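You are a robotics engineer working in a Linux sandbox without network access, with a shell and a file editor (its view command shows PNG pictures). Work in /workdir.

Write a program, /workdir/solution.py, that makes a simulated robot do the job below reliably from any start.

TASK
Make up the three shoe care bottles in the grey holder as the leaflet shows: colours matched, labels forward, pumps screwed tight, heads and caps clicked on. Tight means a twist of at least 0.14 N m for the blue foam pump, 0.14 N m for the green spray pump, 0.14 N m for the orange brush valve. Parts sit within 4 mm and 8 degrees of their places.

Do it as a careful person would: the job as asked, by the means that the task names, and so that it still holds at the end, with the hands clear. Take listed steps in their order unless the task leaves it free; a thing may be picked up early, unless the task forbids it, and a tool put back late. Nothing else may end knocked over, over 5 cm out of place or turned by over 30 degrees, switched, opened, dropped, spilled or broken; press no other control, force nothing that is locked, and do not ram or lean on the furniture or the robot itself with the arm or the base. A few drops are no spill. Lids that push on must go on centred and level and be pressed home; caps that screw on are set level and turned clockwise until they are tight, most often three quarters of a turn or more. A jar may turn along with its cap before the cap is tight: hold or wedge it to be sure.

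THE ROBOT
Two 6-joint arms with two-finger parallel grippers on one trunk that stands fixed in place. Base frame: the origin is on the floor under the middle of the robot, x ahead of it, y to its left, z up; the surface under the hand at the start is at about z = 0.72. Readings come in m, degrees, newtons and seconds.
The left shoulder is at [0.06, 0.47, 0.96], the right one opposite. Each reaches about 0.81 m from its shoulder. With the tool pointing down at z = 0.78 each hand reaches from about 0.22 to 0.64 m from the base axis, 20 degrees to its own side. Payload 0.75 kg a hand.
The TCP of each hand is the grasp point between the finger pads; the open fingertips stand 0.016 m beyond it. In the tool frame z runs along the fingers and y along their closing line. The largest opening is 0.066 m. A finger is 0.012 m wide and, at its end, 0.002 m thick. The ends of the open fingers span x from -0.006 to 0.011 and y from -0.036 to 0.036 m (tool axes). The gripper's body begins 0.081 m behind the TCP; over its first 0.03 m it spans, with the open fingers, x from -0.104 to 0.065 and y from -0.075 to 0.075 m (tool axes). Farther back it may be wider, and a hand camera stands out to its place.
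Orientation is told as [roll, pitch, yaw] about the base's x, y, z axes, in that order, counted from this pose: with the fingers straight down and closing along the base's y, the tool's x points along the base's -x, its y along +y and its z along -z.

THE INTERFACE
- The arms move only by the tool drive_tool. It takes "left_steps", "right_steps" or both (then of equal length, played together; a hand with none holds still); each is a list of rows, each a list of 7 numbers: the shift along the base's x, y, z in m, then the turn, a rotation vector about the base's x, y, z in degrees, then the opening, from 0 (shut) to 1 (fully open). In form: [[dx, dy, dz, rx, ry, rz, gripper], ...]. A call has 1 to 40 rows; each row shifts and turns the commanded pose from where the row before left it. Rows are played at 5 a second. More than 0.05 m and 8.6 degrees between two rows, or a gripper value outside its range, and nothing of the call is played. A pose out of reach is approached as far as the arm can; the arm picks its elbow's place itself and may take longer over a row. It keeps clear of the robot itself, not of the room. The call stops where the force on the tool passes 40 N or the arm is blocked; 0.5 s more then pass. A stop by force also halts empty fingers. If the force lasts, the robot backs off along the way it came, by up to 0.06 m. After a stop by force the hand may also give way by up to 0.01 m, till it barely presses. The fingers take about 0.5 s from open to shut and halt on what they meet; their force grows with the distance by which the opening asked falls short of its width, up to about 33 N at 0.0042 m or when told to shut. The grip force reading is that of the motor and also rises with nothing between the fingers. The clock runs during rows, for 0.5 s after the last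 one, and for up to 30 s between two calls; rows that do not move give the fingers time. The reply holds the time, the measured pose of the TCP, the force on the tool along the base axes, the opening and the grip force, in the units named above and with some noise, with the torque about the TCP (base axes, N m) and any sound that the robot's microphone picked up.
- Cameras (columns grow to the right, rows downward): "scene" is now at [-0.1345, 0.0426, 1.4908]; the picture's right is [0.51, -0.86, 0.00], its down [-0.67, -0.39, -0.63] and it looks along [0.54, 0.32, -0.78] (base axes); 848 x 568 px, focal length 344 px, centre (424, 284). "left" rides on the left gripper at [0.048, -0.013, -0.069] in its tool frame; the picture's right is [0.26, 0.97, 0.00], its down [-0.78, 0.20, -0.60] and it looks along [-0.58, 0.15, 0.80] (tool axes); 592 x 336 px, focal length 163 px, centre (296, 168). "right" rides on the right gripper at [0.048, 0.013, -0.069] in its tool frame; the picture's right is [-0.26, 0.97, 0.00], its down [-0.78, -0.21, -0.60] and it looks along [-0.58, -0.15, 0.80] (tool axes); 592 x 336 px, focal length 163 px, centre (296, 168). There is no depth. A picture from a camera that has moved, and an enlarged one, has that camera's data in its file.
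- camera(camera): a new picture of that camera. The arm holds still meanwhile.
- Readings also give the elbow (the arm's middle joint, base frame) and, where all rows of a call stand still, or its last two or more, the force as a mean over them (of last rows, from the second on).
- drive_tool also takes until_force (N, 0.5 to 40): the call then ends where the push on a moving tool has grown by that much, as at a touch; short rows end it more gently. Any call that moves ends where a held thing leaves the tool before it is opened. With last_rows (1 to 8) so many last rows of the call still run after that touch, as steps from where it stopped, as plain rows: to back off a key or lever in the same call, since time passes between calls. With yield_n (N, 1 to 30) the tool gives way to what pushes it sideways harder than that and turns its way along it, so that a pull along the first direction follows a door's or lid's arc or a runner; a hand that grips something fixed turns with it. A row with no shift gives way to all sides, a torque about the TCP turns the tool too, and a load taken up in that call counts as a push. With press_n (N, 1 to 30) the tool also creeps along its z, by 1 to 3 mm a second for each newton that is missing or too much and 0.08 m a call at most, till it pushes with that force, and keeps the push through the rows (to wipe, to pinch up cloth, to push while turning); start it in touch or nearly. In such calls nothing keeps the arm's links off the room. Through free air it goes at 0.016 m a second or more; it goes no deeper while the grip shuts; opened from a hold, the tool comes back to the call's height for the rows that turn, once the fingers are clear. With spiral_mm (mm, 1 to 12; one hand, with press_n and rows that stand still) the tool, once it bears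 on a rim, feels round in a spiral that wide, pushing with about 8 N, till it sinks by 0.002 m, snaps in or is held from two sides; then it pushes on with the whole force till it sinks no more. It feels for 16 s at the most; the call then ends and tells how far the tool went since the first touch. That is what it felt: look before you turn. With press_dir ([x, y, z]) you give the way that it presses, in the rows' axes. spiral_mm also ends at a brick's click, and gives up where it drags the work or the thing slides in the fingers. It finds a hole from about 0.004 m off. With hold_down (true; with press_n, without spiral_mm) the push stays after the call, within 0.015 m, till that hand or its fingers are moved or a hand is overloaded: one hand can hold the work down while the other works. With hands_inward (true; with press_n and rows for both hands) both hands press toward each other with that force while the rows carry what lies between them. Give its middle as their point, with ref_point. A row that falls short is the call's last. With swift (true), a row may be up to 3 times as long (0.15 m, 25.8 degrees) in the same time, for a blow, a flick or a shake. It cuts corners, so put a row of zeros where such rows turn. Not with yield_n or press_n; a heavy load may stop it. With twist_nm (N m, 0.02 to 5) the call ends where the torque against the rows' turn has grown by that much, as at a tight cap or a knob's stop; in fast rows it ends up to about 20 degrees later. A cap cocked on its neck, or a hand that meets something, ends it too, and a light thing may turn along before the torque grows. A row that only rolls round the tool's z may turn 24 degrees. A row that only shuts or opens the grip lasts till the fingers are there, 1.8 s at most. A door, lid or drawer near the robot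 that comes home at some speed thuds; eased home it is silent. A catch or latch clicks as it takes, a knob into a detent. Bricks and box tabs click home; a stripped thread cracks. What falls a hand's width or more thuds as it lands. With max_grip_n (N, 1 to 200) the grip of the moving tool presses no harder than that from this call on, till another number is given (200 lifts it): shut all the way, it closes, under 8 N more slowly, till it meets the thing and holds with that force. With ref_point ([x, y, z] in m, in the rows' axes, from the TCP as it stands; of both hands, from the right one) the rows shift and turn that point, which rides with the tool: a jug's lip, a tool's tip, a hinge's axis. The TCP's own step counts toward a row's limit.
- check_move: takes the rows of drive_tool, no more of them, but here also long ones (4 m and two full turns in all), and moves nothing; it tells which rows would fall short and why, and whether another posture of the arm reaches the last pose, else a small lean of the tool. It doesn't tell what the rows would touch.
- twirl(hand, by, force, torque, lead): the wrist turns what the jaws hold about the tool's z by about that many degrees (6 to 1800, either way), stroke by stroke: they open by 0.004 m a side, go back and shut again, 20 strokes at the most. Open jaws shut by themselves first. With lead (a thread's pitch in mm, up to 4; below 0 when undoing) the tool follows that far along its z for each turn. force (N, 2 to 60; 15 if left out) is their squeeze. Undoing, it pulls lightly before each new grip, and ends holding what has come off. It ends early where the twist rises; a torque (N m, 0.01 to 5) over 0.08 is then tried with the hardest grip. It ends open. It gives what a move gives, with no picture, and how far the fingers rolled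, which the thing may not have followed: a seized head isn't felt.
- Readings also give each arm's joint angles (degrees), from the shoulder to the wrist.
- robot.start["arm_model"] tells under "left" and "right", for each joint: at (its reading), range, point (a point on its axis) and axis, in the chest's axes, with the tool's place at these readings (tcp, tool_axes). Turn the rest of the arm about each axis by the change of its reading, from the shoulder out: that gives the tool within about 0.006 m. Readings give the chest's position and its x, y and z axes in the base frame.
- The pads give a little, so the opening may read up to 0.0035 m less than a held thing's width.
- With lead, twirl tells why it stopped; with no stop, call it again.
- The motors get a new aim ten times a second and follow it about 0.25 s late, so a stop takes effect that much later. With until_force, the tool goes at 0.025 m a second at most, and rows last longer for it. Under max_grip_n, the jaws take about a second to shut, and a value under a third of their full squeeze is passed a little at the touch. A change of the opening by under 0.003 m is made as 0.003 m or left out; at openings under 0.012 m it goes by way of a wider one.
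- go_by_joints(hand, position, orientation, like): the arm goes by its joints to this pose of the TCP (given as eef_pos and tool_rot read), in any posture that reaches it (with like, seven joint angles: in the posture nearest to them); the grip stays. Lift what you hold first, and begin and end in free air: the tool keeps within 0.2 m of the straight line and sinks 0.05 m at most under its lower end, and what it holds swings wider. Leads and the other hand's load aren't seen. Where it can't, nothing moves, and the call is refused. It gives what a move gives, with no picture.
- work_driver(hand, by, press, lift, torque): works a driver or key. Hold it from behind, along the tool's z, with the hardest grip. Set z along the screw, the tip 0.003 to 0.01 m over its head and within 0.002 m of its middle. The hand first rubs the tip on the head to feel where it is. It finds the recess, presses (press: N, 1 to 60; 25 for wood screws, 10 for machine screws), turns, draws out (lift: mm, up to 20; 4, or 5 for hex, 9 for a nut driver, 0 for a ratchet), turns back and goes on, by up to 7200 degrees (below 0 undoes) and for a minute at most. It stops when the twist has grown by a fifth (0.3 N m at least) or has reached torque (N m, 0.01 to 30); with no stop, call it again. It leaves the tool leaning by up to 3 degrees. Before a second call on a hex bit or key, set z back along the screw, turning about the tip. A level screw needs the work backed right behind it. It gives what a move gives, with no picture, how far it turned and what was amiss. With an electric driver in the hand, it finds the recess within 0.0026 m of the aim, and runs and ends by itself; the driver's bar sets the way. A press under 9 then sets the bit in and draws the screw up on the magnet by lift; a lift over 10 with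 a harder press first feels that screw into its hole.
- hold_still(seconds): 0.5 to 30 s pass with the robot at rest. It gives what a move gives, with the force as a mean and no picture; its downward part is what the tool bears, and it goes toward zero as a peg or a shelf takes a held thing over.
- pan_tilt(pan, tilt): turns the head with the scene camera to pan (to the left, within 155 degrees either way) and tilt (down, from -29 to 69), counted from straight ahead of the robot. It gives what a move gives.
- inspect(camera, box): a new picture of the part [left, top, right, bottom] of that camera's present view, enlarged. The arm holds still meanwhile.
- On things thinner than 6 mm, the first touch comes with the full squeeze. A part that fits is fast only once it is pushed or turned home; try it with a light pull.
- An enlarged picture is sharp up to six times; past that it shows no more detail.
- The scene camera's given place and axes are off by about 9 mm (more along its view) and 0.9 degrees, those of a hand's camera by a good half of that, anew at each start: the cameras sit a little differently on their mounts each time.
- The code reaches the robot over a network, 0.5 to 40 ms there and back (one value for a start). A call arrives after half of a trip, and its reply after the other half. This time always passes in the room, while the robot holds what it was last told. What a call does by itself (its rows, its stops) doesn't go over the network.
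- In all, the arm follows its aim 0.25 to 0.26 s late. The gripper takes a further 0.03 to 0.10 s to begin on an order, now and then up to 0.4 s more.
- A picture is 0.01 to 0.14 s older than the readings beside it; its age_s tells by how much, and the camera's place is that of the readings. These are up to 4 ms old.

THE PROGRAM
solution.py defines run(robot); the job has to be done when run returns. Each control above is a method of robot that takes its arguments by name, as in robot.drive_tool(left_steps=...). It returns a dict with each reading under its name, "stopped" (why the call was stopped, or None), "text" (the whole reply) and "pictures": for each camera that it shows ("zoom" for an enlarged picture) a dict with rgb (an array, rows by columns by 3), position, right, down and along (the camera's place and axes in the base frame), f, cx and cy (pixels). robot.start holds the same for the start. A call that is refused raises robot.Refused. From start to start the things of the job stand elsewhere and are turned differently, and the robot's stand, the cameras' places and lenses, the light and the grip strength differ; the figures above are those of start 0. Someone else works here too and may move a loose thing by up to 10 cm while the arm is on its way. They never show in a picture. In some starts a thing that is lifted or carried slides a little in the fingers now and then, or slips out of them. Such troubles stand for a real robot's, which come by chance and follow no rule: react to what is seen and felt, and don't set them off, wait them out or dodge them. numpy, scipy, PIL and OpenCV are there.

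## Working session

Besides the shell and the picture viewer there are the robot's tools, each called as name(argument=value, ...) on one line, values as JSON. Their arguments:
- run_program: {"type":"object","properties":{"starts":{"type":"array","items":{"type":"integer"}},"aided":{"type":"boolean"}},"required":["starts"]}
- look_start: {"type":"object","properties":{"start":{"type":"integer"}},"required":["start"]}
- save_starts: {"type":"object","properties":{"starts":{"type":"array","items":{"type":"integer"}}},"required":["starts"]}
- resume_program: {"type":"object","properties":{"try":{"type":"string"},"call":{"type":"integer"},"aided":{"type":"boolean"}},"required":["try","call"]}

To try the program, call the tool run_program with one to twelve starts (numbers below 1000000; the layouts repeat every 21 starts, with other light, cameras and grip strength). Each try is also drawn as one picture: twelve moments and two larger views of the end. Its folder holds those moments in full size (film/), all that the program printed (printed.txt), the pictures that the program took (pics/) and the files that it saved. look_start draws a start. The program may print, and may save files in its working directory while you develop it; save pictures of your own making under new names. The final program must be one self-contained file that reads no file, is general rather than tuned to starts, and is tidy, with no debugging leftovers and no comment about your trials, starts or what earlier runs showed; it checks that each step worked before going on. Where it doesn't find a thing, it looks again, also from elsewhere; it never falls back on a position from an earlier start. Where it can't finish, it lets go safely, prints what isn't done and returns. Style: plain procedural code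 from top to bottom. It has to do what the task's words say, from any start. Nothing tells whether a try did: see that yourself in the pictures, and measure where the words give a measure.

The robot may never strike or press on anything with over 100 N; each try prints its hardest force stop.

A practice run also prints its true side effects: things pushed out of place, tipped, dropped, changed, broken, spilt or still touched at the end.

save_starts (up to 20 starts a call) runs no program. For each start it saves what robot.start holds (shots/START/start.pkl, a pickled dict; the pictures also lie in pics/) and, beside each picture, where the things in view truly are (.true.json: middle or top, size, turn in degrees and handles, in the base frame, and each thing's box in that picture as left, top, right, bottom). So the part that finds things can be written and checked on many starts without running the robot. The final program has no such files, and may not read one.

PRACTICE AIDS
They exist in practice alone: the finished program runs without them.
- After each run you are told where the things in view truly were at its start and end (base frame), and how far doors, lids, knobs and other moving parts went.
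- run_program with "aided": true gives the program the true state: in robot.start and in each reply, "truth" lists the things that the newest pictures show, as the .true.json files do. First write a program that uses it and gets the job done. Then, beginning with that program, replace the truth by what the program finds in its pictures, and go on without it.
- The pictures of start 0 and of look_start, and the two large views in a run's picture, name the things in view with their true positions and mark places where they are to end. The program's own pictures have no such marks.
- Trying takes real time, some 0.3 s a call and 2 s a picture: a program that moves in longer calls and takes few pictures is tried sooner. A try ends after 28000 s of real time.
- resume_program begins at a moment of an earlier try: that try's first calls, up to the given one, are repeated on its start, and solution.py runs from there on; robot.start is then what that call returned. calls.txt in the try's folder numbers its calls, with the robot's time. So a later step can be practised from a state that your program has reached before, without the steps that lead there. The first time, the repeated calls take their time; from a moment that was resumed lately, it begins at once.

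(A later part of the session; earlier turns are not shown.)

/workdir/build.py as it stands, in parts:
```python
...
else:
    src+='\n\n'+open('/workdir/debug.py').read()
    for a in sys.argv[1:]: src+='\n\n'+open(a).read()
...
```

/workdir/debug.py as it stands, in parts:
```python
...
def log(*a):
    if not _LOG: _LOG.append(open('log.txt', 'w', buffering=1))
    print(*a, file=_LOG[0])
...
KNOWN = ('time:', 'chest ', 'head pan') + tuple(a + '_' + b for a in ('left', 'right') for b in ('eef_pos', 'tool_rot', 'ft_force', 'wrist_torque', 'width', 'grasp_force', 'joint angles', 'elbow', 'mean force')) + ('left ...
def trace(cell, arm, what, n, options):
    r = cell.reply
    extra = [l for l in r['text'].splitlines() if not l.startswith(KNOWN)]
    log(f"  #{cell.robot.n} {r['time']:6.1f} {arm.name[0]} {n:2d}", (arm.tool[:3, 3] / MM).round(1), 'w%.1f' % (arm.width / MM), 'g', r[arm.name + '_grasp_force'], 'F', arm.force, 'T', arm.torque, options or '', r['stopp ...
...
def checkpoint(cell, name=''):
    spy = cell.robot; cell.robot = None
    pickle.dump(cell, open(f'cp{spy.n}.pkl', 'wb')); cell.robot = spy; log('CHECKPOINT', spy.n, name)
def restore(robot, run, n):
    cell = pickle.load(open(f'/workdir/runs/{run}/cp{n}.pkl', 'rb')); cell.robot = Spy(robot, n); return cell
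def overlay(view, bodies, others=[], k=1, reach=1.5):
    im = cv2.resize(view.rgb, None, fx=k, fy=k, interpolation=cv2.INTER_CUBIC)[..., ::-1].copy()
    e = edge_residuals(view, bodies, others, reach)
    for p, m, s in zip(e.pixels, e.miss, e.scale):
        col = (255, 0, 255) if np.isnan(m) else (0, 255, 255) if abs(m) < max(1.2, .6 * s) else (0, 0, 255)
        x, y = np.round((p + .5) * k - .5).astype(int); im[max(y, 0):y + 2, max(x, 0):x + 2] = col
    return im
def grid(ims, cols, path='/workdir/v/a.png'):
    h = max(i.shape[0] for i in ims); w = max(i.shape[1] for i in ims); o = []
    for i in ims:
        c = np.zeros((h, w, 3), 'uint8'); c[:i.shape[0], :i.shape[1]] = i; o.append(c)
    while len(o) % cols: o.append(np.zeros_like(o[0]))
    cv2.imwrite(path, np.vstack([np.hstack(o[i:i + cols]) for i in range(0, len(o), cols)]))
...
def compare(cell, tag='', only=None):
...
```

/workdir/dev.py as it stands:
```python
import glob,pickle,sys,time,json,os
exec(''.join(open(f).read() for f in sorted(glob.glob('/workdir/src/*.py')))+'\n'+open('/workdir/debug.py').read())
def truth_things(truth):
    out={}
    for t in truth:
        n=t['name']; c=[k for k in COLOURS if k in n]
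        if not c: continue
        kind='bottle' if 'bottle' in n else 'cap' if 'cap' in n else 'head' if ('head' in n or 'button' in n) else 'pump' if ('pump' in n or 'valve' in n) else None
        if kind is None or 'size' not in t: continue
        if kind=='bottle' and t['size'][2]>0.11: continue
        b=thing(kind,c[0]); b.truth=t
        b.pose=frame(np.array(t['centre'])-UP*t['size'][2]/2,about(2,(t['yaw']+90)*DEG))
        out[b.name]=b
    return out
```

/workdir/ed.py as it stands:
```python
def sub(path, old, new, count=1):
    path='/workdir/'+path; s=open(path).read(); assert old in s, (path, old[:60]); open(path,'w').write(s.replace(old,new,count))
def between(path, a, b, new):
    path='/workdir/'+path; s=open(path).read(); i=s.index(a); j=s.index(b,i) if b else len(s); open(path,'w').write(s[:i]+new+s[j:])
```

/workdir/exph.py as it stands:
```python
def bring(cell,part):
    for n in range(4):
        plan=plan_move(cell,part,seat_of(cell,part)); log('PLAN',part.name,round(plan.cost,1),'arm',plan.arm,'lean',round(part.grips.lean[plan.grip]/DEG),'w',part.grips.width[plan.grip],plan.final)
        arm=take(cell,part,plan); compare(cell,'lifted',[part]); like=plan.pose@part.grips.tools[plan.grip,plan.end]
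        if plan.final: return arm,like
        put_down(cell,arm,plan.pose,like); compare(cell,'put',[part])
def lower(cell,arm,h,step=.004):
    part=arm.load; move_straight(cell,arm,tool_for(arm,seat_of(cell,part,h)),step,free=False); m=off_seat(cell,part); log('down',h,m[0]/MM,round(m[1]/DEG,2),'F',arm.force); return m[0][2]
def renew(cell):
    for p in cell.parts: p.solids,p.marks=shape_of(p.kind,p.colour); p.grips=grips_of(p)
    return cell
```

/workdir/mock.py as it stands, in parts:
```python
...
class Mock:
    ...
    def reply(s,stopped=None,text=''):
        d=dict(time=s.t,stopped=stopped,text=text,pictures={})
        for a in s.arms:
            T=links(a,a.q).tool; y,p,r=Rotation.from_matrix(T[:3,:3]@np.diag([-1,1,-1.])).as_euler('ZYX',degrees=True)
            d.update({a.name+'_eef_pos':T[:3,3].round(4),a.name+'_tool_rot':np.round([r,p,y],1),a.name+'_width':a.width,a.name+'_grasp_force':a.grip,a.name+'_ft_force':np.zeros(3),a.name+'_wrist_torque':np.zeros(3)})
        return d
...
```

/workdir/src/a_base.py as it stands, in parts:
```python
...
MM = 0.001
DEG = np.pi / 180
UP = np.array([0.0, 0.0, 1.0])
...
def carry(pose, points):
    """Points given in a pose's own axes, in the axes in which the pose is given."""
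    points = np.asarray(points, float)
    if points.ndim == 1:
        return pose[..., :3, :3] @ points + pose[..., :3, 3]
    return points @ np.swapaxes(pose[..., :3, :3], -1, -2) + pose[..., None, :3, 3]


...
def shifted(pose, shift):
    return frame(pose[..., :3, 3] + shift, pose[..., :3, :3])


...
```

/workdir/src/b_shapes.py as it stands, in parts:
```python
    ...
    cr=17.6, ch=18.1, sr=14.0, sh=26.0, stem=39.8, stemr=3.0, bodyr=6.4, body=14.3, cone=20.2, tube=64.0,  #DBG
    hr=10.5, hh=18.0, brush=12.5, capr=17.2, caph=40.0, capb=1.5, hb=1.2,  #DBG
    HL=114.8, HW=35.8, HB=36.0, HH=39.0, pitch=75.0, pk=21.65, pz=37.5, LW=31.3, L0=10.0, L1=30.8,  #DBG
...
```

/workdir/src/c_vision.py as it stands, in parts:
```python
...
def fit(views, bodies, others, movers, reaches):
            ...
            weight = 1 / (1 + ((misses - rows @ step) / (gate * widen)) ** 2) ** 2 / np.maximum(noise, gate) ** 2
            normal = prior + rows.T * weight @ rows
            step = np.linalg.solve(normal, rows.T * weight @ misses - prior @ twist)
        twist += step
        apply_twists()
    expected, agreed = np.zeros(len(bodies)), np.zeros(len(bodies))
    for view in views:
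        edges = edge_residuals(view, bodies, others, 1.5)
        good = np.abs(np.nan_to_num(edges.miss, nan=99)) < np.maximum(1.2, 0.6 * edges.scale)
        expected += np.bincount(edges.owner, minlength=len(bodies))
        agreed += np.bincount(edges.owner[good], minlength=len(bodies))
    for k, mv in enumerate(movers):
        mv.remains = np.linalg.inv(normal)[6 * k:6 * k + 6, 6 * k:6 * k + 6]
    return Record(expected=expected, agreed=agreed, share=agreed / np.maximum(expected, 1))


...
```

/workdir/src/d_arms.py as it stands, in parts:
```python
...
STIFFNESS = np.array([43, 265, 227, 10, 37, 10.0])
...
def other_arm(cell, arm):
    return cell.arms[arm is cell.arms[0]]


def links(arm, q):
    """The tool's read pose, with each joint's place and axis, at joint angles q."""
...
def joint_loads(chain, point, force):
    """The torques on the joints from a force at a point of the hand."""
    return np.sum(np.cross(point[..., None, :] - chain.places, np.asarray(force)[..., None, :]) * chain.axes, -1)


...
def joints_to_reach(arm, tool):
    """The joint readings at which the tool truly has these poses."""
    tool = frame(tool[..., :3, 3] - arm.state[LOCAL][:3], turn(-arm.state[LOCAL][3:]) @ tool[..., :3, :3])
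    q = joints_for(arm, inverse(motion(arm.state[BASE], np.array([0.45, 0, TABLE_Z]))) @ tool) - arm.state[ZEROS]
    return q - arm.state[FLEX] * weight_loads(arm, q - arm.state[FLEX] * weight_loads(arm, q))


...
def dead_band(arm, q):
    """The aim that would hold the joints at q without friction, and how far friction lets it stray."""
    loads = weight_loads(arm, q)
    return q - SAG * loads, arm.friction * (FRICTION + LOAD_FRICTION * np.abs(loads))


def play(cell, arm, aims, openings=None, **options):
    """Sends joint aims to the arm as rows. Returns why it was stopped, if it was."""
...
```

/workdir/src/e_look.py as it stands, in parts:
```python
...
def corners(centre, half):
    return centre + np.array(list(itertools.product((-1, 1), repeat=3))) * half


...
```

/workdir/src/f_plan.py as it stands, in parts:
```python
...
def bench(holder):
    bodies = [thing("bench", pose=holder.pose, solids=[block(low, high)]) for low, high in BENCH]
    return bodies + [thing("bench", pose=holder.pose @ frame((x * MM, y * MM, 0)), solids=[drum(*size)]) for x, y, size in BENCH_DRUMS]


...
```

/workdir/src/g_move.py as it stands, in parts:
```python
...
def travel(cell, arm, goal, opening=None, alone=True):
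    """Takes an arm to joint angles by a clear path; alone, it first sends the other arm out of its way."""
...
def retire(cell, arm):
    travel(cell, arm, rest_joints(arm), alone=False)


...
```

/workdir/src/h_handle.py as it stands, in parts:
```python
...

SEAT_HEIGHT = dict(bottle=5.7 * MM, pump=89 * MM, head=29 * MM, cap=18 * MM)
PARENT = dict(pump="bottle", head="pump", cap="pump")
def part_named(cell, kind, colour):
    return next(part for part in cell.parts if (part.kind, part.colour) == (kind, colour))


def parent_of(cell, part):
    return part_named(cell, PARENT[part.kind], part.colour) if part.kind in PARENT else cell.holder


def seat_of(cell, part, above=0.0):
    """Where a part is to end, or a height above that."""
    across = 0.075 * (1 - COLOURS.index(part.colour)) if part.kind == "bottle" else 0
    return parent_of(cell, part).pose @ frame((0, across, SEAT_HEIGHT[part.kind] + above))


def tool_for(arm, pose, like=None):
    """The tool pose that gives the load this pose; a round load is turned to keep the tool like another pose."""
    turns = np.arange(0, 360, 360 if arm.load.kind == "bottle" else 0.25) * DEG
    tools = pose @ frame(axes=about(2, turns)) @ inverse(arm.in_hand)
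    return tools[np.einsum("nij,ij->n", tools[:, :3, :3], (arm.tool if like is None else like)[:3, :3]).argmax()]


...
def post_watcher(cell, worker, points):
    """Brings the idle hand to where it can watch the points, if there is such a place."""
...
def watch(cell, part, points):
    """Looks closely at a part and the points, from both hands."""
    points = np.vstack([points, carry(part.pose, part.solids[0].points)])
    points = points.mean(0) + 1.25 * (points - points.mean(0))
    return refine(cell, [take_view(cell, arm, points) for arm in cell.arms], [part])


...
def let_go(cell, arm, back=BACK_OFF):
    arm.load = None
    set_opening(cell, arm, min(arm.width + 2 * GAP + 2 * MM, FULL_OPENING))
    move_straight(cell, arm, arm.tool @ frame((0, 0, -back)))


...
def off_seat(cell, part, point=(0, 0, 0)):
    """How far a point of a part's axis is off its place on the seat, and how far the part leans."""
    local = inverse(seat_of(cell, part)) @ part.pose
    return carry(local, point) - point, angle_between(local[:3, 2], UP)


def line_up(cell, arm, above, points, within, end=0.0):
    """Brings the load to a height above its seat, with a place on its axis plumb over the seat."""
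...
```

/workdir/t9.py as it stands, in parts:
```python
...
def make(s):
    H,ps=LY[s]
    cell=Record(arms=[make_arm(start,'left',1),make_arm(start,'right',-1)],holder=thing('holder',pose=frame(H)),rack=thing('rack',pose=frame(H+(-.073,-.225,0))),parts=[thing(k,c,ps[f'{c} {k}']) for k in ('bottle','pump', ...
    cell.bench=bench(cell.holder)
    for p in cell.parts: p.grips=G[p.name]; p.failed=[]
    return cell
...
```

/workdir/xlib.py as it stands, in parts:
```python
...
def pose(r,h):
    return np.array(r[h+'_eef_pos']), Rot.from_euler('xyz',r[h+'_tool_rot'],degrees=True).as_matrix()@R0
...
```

View /workdir/v/a.png

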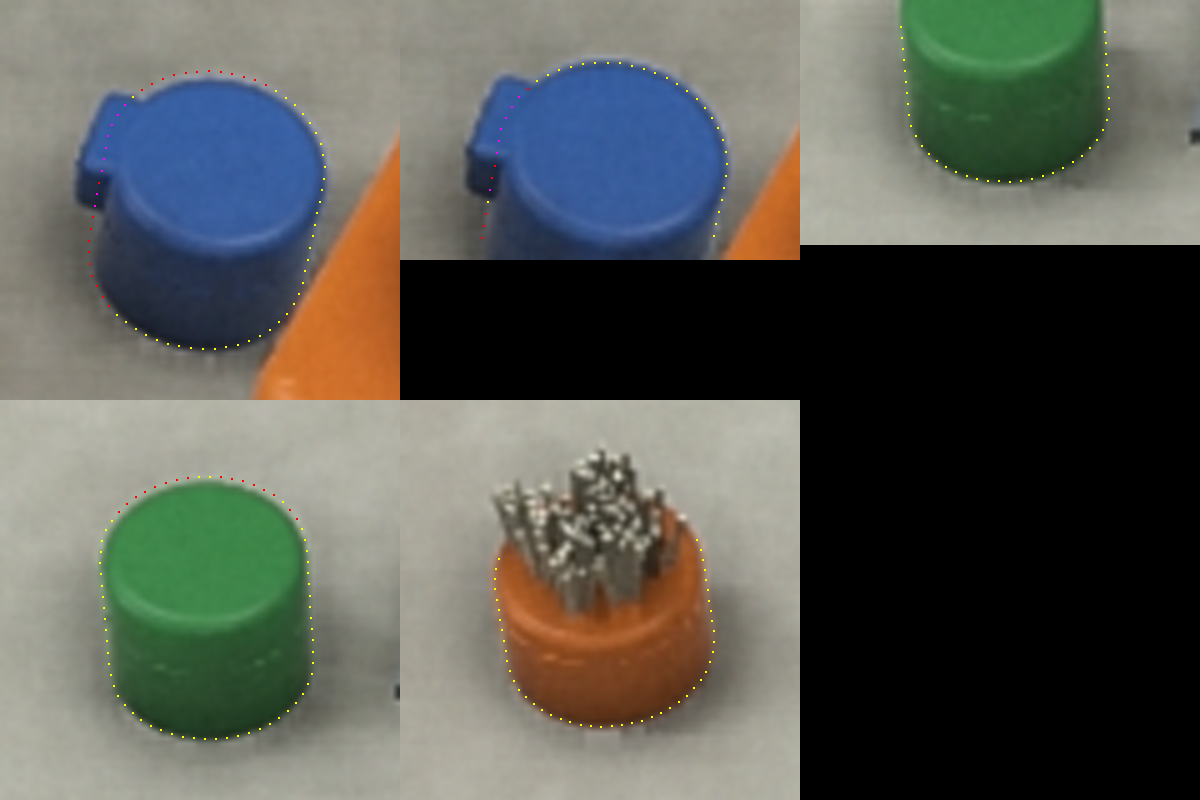

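```bash
cd /workdir; python3 - <<'E'
from ed import *
sub('src/b_shapes.py','hr=10.5, hh=18.0','hr=10.3, hh=17.9'); sub('src/b_shapes.py','hb=1.2','hb=1.5')
sub('src/c_vision.py','np.maximum(1.2, 0.6 * edges.scale)','np.maximum(1.25, 0.8 * edges.scale)')
sub('src/h_handle.py','head=29 * MM','head=28.3 * MM')
sub('debug.py','max(1.2, .6 * s)','max(1.25, .8 * s)')
sub('debug.py',"if not l.startswith(KNOWN)]","if not l.startswith(KNOWN + ('stopped in', 'stops so far')) and l.strip()]")
E
cat > exp12.py <<'E'
def push(cell,arm,q0,point,force):
    ch=links(arm,q0); tau=joint_loads(ch,carry(ch.tool,point),-force*UP); mid,band=dead_band(arm,q0)
    aim=mid+tau/STIFFNESS+band*np.clip(tau/.3,-1,1)
    return play(cell,arm,np.array([(arm.aim+aim)/2,aim,aim,aim]))
def run(robot):
    cell=renew(restore(robot,'022_start19',881))
    cell.parts[6].pose=None
    for part in (cell.parts[10],cell.parts[11]):
        if part is cell.parts[11]: part.colour='blue'; kk=part_named(cell,'pump','blue'); part.colour='orange'; globals()['parent_of']=lambda c,p: kk
        arm,like=bring(cell,part); pump=parent_of(cell,part)
        travel(cell,arm,joints_to_reach(arm,tool_for(arm,seat_of(cell,part,.04),like)))
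        pts=carry(pump.pose,corners(np.array([0,0,.035]),np.array([.018,.018,.025])))
        post_watcher(cell,arm,pts); watch(cell,part,pts); compare(cell,'hover',[part]); checkpoint(cell,'hover')
        line_up(cell,arm,.032,pts,1.5*MM); lower(cell,arm,.014); line_up(cell,arm,.012,pts,.8*MM); compare(cell,'lined',[part]); checkpoint(cell,'lined')
        if part is cell.parts[11]: pump.pose=shifted(pump.pose,(0,.0025,0))
        for h in (.009,.005,.001):
            lower(cell,arm,h,.003); compare(cell,'down',[part,pump])
        point=arm.in_hand[:3,3]
        for f in (2,4,6,8,10,13,16,20):
            st=push(cell,arm,joints_to_reach(arm,tool_for(arm,seat_of(cell,part,off_seat(cell,part)[0][2]))),point,f); m=off_seat(cell,part); text=cell.reply['text']; log('PUSH',f,m[0]/MM,round(m[1]/DEG,2),'F',arm.force,st); compare(cell,'push',[part,pump])
            if 'heard' in text: break
        push(cell,arm,arm.q,point,0); watch(cell,part,pts)
        let_go(cell,arm); watch(cell,part,pts); compare(cell,'placed',[part]); m=off_seat(cell,part); log('seat',m[0]/MM,m[1]/DEG)
        retire(cell,other_arm(cell,arm)); checkpoint(cell,'placed')
E
python3 build.py exph.py exp12.py; cat t10.py t15.py
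```

```text
1725 lines
from t9 import *
g=G['blue pump']
for w in np.unique(g.width): print(w,(g.lean[g.width==w]/DEG).round().tolist())
for s in range(20):
    cell=make(s); out=[]
    for p in cell.parts:
        def best(bodies):
            c=np.array([hold_costs(a,p.grips,p.pose,.04,bodies) for a in cell.arms]); a,g,h=np.unravel_index(c.argmin(),c.shape)
            return '-' if not np.isfinite(c.min()) else '%.1f%s'%(c.min(),'' if p.grips.fits[g] else 'w%d'%(p.grips.width[g]*1000))
        fixed=[cell.holder,cell.rack]+cell.bench
        future=[thing(q.kind,q.colour,goal_of(cell,q)) for q in cell.parts if q is not p and ('bottle','pump','head','cap').index(q.kind)<=('bottle','pump','head','cap').index(p.kind)]
        r=(best(obstacles(cell,p)),best(fixed),best(fixed+future))
        if any(x=='-' or 'w' in x or float(x)>2.5 for x in r): out.append(short(p)+str(((core(p)-cell.holder.pose[:3,3])[:2]*1000).round().astype(int).tolist())+'/'.join(r))
    print(s,*out,flush=True)
from t9 import *
cases=[(0,'blue head'),(2,'green head'),(6,'blue head'),(7,'orange head'),(10,'blue cap'),(11,'green head'),(12,'green cap')]
rng=np.random.default_rng(0)
def opt(f,lo,hi,rounds=14):
    lo,hi=np.array(lo,float),np.array(hi,float); X=rng.uniform(lo,hi,(6000,len(lo))); y=f(X)
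    for k in range(rounds):
        o=np.argsort(-y)[:40]; X,y=X[o],y[o]
        N=np.clip(np.repeat(X,10,0)+rng.normal(size=(400,len(lo)))*(hi-lo)*.06*.8**k,lo,hi); X=np.vstack([X,N]); y=np.r_[y,f(N)]
    return X[y.argmax()],y.max()
PT=HAND_POINTS; 
for s,n in cases:
    cell=make(s); p=[p for p in cell.parts if p.name==n][0]; fixed=[cell.holder,cell.rack]+cell.bench; r=(10.5 if p.kind=='head' else 17.2)*MM; top=(18 if p.kind=='head' else 40)
    if n=='orange head': top=14
    print(s,n,((core(p)-cell.holder.pose[:3,3])[:2]*1000).round())
    def score(tools,w,more=None):
        room=np.max([posture_room(a,joints_to_reach(a,tools)) for a in cell.arms],0); y=np.minimum(room-1*DEG,0)*.1-.1; k=room>1*DEG
        w=np.broadcast_to(w,len(tools))
        pts=carry(tools[k],PT+w[k,None,None]*HAND_SLIDE); c=np.minimum(clearance(pts,fixed,0.,0),(pts[...,2].min(1)-.7205)*4)
        if more: c=np.minimum(c,more(tools[k],w[k],k))
        y[k]=c; return y
    for tau in (0.01,15,30):
        def f(X):
            L,Hd,T=X[:,:3].T*DEG
            return score(frame(p.pose[:3,3]+UP*X[:,3:4]*MM,about(2,Hd)@about(0,T))@tool_pose((0,0,0),0,L)@frame(-np.c_[X[:,4],0*L,X[:,5]]*MM),2*r+4*MM)
        x,y=opt(f,(-70,0,-tau,top*.4,0,10),(70,360,tau,top-3,6.4,14.5)); print('    grasp',tau,'%.1f'%(y*1000),x.round(1))
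    def f(X):
        L,Hd,R,dh=X[:,:4].T*DEG; d=np.c_[np.cos(dh),np.sin(dh),0*dh]; w=np.abs(X[:,4])*MM
        tools=tool_pose(p.pose[:3,3]-d*(r+X[:,5:6]*MM)+UP*X[:,6:7]*MM,Hd,L,R)@frame(-np.c_[0*L+.0032,X[:,4]*MM/2,0*L+.0165])
        return score(tools,w,lambda t,w,k:np.minimum(4*hand_clearance(t,w,[p],0),clearance(carry(shifted(t,d[k]*.02),PT+w[:,None,None]*HAND_SLIDE),fixed,0.,0)))
    x,y=opt(f,(0,-180,-180,70,-66,1,3),(70,180,180,290,66,12,top-5)); print('    push %.1f'%(y*1000),x.round(1))
    def f(X):
        L,Hd,R,dh=X[:,:4].T*DEG; d=np.c_[np.cos(dh),np.sin(dh),0*dh]; w=np.abs(X[:,4])*MM
        tools=tool_pose(p.pose[:3,3]+np.c_[X[:,5:7],0*L+(top if top!=14 else 22)+3]*MM,Hd,L,R)@frame(-np.c_[0*L+.0032,X[:,4]*MM/2,0*L+.0165])
        return score(tools,w,lambda t,w,k:clearance(carry(shifted(t,d[k]*.02),PT+w[:,None,None]*HAND_SLIDE),fixed,0.,0))
    x,y=opt(f,(0,-180,-180,70,-66,-3,-3),(70,180,180,290,66,3,3)); print('    top %.1f'%(y*1000),x.round(1),flush=True)
```

resume_program(try="022_start19", call=881, aided=true)

```text
start 19: the program ran to its end; ended at 1432 s after 159 calls; force stops 1, the hardest at 40 N; side effects: none; picture: runs/023_start19/film.png
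truly, at the start (base frame, m): blue bottle middle [0.336, 0.157, 0.771], turned -179.0 degrees; green bottle middle [0.343, 0.079, 0.771], turned -82.0 degrees; orange bottle middle [0.319, -0.081, 0.771], turned -23.0 degrees; blue foam pump middle [0.376, -0.363, 0.737], turned 125.0 degrees; blue foam head middle [0.38, -0.056, 0.729], turned 166.0 degrees; pale blue cap middle [0.502, -0.321, 0.74], turned -134.0 degrees; green spray pump middle [0.4, -0.125, 0.737], turned 104.0 degrees; green spray button middle [0.524, 0.152, 0.729], turned 91.0 degrees; pale green cap middle [0.437, -0.331, 0.74], turned 78.0 degrees; orange brush valve middle [0.476, -0.185, 0.737], turned 88.0 degrees; orange brush head middle [0.47, 0.202, 0.731], turned -49.0 degrees; pale orange cap middle [0.365, -0.002, 0.74], turned 174.0 degrees; dryer door middle [0.53, -0.517, 0.844], turned to 0.0 degrees (shut 0.0, open 110.0); dryer dial middle [0.526, -0.6, 0.988], turned to 0.0 degrees (shut 0.0, open 180.0); dryer start key middle [0.532, -0.688, 0.996], slid to -0.0 (shut 0.0, open 0.004); care set leaflet middle [0.724, -0.524, 1.163], turned -111.0 degrees
truly, at the end (base frame, m): blue bottle middle [0.467, 0.056, 0.777], turned -90.0 degrees; green bottle middle [0.468, -0.019, 0.777], turned -90.0 degrees; orange bottle middle [0.469, -0.094, 0.777], turned -90.0 degrees; blue foam pump middle [0.467, 0.056, 0.803], turned -164.0 degrees; blue foam head middle [0.438, 0.017, 0.769], turned 30.0 degrees; pale blue cap middle [0.502, -0.321, 0.74], turned -134.0 degrees; green spray pump middle [0.468, -0.019, 0.803], turned -173.0 degrees; pale green cap middle [0.468, -0.019, 0.853], turned 17.0 degrees; orange brush valve middle [0.476, -0.185, 0.737], turned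 88.0 degrees; orange brush head middle [0.47, 0.202, 0.731], turned -49.0 degrees; pale orange cap middle [0.467, 0.055, 0.853], turned -175.0 degrees; dryer dial middle [0.526, -0.6, 0.988], turned to 0.0 degrees (shut 0.0, open 180.0); grey cloth middle [0.657, 0.009, 0.722], its own corners [[0.522, 0.132, 0.722], [0.531, -0.117, 0.724], [0.783, -0.111, 0.722], [0.774, 0.139, 0.722]], 100% lying open; dryer door middle [0.53, -0.517, 0.844], turned to 0.0 degrees (shut 0.0, open 110.0); dryer start key middle [0.532, -0.688, 0.996], slid to -0.0 (shut 0.0, open 0.004); spare plastic tub middle [0.66, 0.24, 0.751], turned -87.0 degrees
truly, parts that move: dryer door turns from 0 (shut) to 110 (open) degrees: 0 at the start, 0 to 0 on the way, 0 at the end; dryer dial turns from 0 (shut) to 180 (open) degrees: 0 at the start, 0 to 0 on the way, 0 at the end; dryer start key slides from 0 (shut) to 4 (open) mm: -0 at the start, -0 to -0 on the way, -0 at the end; top drawer slides from 0 (shut) to 575 (open) mm: 0 at the start, 0 to 0 on the way, 0 at the end
```

```bash
cd /workdir; grep -E "^PUSH|^TRUTH|PLAN|^down|^line|^seat|CHECKP|in hand|at grip|heard" runs/023_start19/log.txt | cut -c1-200 | sed -E 's/ mine tilt[0-9.]+//g'; cat t9.py | head -30
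```

```text
PLAN green cap 0.7 arm 1 lean 40 w 0.0344 True
at grip [0.4 0.3 0.3 0.2 0.1 -0.5]
in hand [-2.9 -1.1 6.5 0.9 -8.6 0]
TRUTH lifted gC[1 2.4 -3] true[-29 -312 60] yaw77.0 tilt0
TRUTH hover gC[-0.5 0.7 0.6] true[-4 3 178] yaw17.0 tilt9
CHECKPOINT 900 hover
line up [-0.3 -2.14 30.59] 8.72 calls 910
line up [-0.39 -1.15 32.1] 7.65 calls 920
line up [-1.48 -1.73 31.27] 7.26 calls 930
line up [0.24 1.19 34.13] 6.69 calls 940
down 0.014 [1.54 1.74 16.78] 0.53 F [0.2 0.6 -0.8]
line up [-0.39 -0.59 11.56] 0.48 calls 948
TRUTH lined gC[0.2 0.3 0.3] true[-1 0 144] yaw19.0 tilt1
CHECKPOINT 949 lined
down 0.009 [-0.67 0.06 8.68] 0.05 F [0.6 0.7 -0.7]
TRUTH down gC[-0.2 0.8 0.5] true[-1 0 141] yaw19.0 tilt1 gP[-0.5 0.8 -0.3] true[0 0 83] yaw-173.0 tilt0
down 0.005 [0.74 2.09 8.32] 0.6 F [-0.5 -0.5 3.3]
TRUTH down gC[0.1 0.7 0.1] true[0 2 141] yaw19.0 tilt1 gP[-0.5 1.8 -0.3] true[0 -1 83] yaw-173.0 tilt1
down 0.001 [0.44 0.38 1.89] 0.13 F [0.1 0.2 0.3]
TRUTH down gC[-0.1 0.1 -0.3] true[0 1 135] yaw19.0 tilt1 gP[-0.5 -0.2 -0.3] true[0 1 83] yaw-173.0 tilt0
PUSH 2 [0.29 0.13 1.4] 0.42 F [0.5 0.3 6.1] None
TRUTH push gC[0.8 0.7 0.2] true[-1 0 134] yaw18.0 tilt1 gP[-0.5 0.8 -0.3] true[0 0 83] yaw-173.0 tilt0
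PUSH 4 [-1.17 -0.34 1.07] 0.99 F [1 -1.3 8.5] None
TRUTH push gC[-0.4 0.2 -0.2] true[-1 0 134] yaw18.0 tilt2 gP[0.5 0.8 -0.3] true[-1 0 83] yaw-173.0 tilt1
  #960 1327.5 r  4 [482.4 -12.8 870.2] w32.8 g 28.0 F [2.5 0 9.9] T [0.01 -0.19 0.12]   heard: snap
PUSH 6 [-0.96 -1.81 0.55] 1.42 F [2.5 0 9.9] None
TRUTH push gC[-0.1 0.6 0.3] true[-1 -2 133] yaw16.0 tilt1 gP[0.5 1.8 -0.3] true[-1 -1 83] yaw-173.0 tilt1
TRUTH placed gC[-0.5 -0.5 0.5] true[0 1 133] yaw17.0 tilt0
seat [0.07 -0.13 0.74] 0.5939550889111652
CHECKPOINT 970 placed
PLAN orange cap 0.2 arm 0 lean 20 w 0.0344 True
at grip [0.8 -0.8 2.5 -0.2 -0.1 0.1]
in hand [1.6 0.3 2.3 -0 -0.3 0.4]
TRUTH lifted oC[0.5 -0 -1.2] true[-103 16 61] yaw174.0 tilt1
TRUTH hover oC[0.7 0.2 0.6] true[1 74 174] yaw-173.0 tilt0
CHECKPOINT 994 hover
line up [0.12 0.97 31.89] 1.45 calls 1001
down 0.014 [-2.04 1.86 13] 0.43 F [0.5 -0.1 -0.4]
line up [-0.09 -0.13 10.35] 0.24 calls 1008
TRUTH lined oC[0.2 0.9 -0.8] true[0 73 144] yaw-173.0 tilt0
CHECKPOINT 1009 lined
down 0.009 [1.76 -1.24 10.22] 0.17 F [1.8 -1.8 0]
TRUTH down oC[0.9 1.4 0.1] true[1 74 143] yaw-173.0 tilt0 bP[-0.5 2.7 -0.3] true[1 74 83] yaw-164.0 tilt0
down 0.005 [1.44 -1.34 6.92] 0.24 F [0 -0.8 0.9]
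TRUTH down oC[0.6 1.3 -0.2] true[1 74 140] yaw-173.0 tilt0 bP[-0.5 2.7 -0.3] true[1 74 83] yaw-164.0 tilt0
down 0.001 [2.01 -1.96 6.05] 0.55 F [-1.1 -0.2 4.4]
TRUTH down oC[1.1 0.8 -0.1] true[1 74 139] yaw-174.0 tilt0 bP[-0.5 2.7 -0.3] true[1 74 83] yaw-164.0 tilt0
PUSH 2 [1.78 -1.7 6.04] 0.45 F [1.4 -1.9 6.6] None
TRUTH push oC[0.9 1 -0.1] true[1 74 139] yaw-174.0 tilt1 bP[-0.5 2.7 -0.3] true[1 74 83] yaw-164.0 tilt0
PUSH 4 [1.04 -1.05 6.12] 0.17 F [1.3 -1.3 6.3] None
TRUTH push oC[1.2 1.6 -0] true[0 74 139] yaw-174.0 tilt1 bP[0.5 1.7 -0.3] true[0 75 83] yaw-164.0 tilt0
PUSH 6 [0.51 -0.58 5.99] 0.06 F [1.3 -1 8.1] None
TRUTH push oC[0.7 1 -0.2] true[0 75 139] yaw-174.0 tilt0 bP[0.5 1.7 -0.3] true[0 75 83] yaw-164.0 tilt0
PUSH 8 [-1.87 2.14 -0.37] 0.76 F [1.9 -1.8 8.2] None
TRUTH push oC[0.6 1.6 -0.5] true[-2 77 133] yaw-174.0 tilt1 bP[1.5 0.7 -0.3] true[-1 76 83] yaw-163.0 tilt1
PUSH 10 [-0.66 0.68 -0.83] 0.27 F [3.2 -2.5 11.8] None
TRUTH push oC[0.7 1.3 -1] true[-1 76 133] yaw-174.0 tilt0 bP[0.5 1.7 -0.3] true[0 75 83] yaw-164.0 tilt0
PUSH 13 [-0.89 1.14 -0.86] 0.57 F [1.1 -0.4 15] None
TRUTH push oC[0.5 1.6 -1] true[-1 76 133] yaw-174.0 tilt0 bP[1.5 0.7 -0.3] true[-1 76 83] yaw-164.0 tilt0
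PUSH 16 [-1.87 2.24 -2.19] 0.96 F [1.1 -0.2 16.3] None
TRUTH push oC[0.6 1.6 -2.4] true[-2 77 133] yaw-175.0 tilt1 bP[1.5 0.7 -0.3] true[-1 76 83] yaw-164.0 tilt1
PUSH 20 [-2.42 2.71 -5.82] 1.17 F [3.8 -2.9 18.6] None
TRUTH push oC[0.2 3.1 -6] true[-2 76 133] yaw-175.0 tilt0 bP[1.5 0.7 -0.3] true[-1 76 83] yaw-164.0 tilt0
TRUTH placed oC[-0.1 0.2 -0.3] true[-1 75 133] yaw-175.0 tilt0
seat [-1.38 -1.38 -0.1] 0.2870604791442439
CHECKPOINT 1040 placed
from dev import *
LY=pickle.load(open('layouts.pkl','rb'))
print(len(HAND_POINTS))
start=pickle.load(open('shots/0/start.pkl','rb'))
def make(s):
    H,ps=LY[s]
    cell=Record(arms=[make_arm(start,'left',1),make_arm(start,'right',-1)],holder=thing('holder',pose=frame(H)),rack=thing('rack',pose=frame(H+(-.073,-.225,0))),parts=[thing(k,c,ps[f'{c} {k}']) for k in ('bottle','pump','head','cap') for c in COLOURS])
    cell.bench=bench(cell.holder)
    for p in cell.parts: p.grips=G[p.name]; p.failed=[]
    return cell
G={f'{c} {k}':grips_of(thing(k,c)) for k in ('bottle','pump','head','cap') for c in COLOURS}
def goal_of(cell,p):
    return cell.holder.pose@frame((0,.075*(1-COLOURS.index(p.colour)),dict(bottle=3,pump=3+90,head=3+88+29,cap=3+88+18)[p.kind]*MM))
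if __name__=='__main__':
  for k in ('bottle','pump','head','cap'): print(k,(G['blue '+k].lean/DEG).round().tolist())
  for s in map(int,sys.argv[1:]):
    cell=make(s); t=time.time(); out=[]
    for p in cell.parts:
        txt=short(p)+':'
        for n in range(3):
            plan=plan_move(cell,p,goal_of(cell,p))
            if plan is None: txt+='NONE'; break
            txt+='%s%d%s(%.1f)'%('LR'[plan.arm],round(p.grips.lean[plan.grip]/DEG),'' if p.grips.fits[plan.grip] else 'w%d'%(p.grips.width[plan.grip]*1000),plan.cost); p.pose=plan.pose
            if plan.final: break
        p.pose=goal_of(cell,p); out.append(txt)
    print(s,' '.join(out),'%.0fs'%(time.time()-t),flush=True)
```

```bash
cd /workdir
export OMP_NUM_THREADS=1 OPENBLAS_NUM_THREADS=1; python3 t10.py | tail -20; cat > t17.py <<'E'
from t9 import *
S=1.0
def draw(s):
    cell=make(s); im=np.full((330,760,3),255,np.uint8); H=cell.holder.pose[:3,3]
    def px(P): P=(P-H)*1000; return np.c_[(290-P[:,1])*S,(110-P[:,0])*S]
    col=dict(blue=(220,90,30),green=(40,160,40),orange=(30,140,250))
    for b in cell.bench[:5]+cell.bench[6:9]+cell.bench[-2:]+[cell.holder,cell.rack]+cell.parts:
        for p in b.solids:
            Q=cv2.convexHull(px(carry(b.pose,p.points)).astype(np.int32)); c=col.get(b.colour,(150,150,150))
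            if b.kind=='cap' or not b.colour: cv2.polylines(im,[Q],True,c,2 if b.colour else 1)
            else: cv2.fillConvexPoly(im,Q,c)
    cv2.putText(im,f'{s} H{H[:2].round(2)}',(5,320),0,.6,(0,0,0),2); return im
L=list(map(int,sys.argv[1:])); grid([draw(s) for s in L],2)
E
python3 t17.py 0 2 6 7 10 11 12 1 3 14
```

```text
0 bP[-27, 35]0.1/0.0/- bH[43, -278]-/-/-
1 gP[54, 22]-/-/- oP[81, -59]2.3/2.3/-
2 bP[2, 2]3.8w4/3.8w4/5.2w4 gP[-70, -272]2.7w12/2.7w12/2.7w12 oP[-65, 75]-/0.7/0.7 gH[26, -305]-/-/-
3 oP[37, -149]5.6w4/5.6w4/-
4 bP[88, -269]-/-/- oP[-16, -170]2.9/2.9/6.7w4
5 bP[83, 19]1.4/1.4/- oP[-138, -182]4.7w4/3.1w12/3.1w12
6 gP[53, -69]-/-/- oP[85, 59]7.7w4/7.7w4/- bH[54, -286]-/-/- gH[-8, -159]0.7/0.7/-
7 bP[54, 12]-/-/- oP[-55, -3]-/3.4w12/3.7w12 oH[50, -265]-/-/-
8 oP[54, 22]-/-/-
9 gP[-90, -282]2.7w12/1.6/1.6
10 bP[1, -183]3.4w12/3.4w12/3.7w4 gP[-162, -270]3.0/3.0/3.0 bC[64, -283]-/-/-
11 gP[85, -109]3.2/3.2/- gH[48, -358]-/-/-
12 bP[54, 103]-/-/- gC[19, -308]-/-/-
13 bP[-136, 74]5.8w12/0.0/0.0 gH[5, -284]3.6/3.6/3.6
14 bP[-60, -182]5.2w4/5.2w4/5.8w4
15 bP[36, -70]0.5/0.5/- bH[11, -163]0.9/0.9/2.6
16 bP[60, -54]4.2w4/4.2w4/- oP[31, -269]-/-/- gH[-123, 155]2.6/0.3/0.3
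17 gP[-37, -274]-/-/-
18 gP[74, -66]-/-/- oP[-74, 12]-/0.4/0.5 gC[-3, -296]-/-/-
19
1289
```

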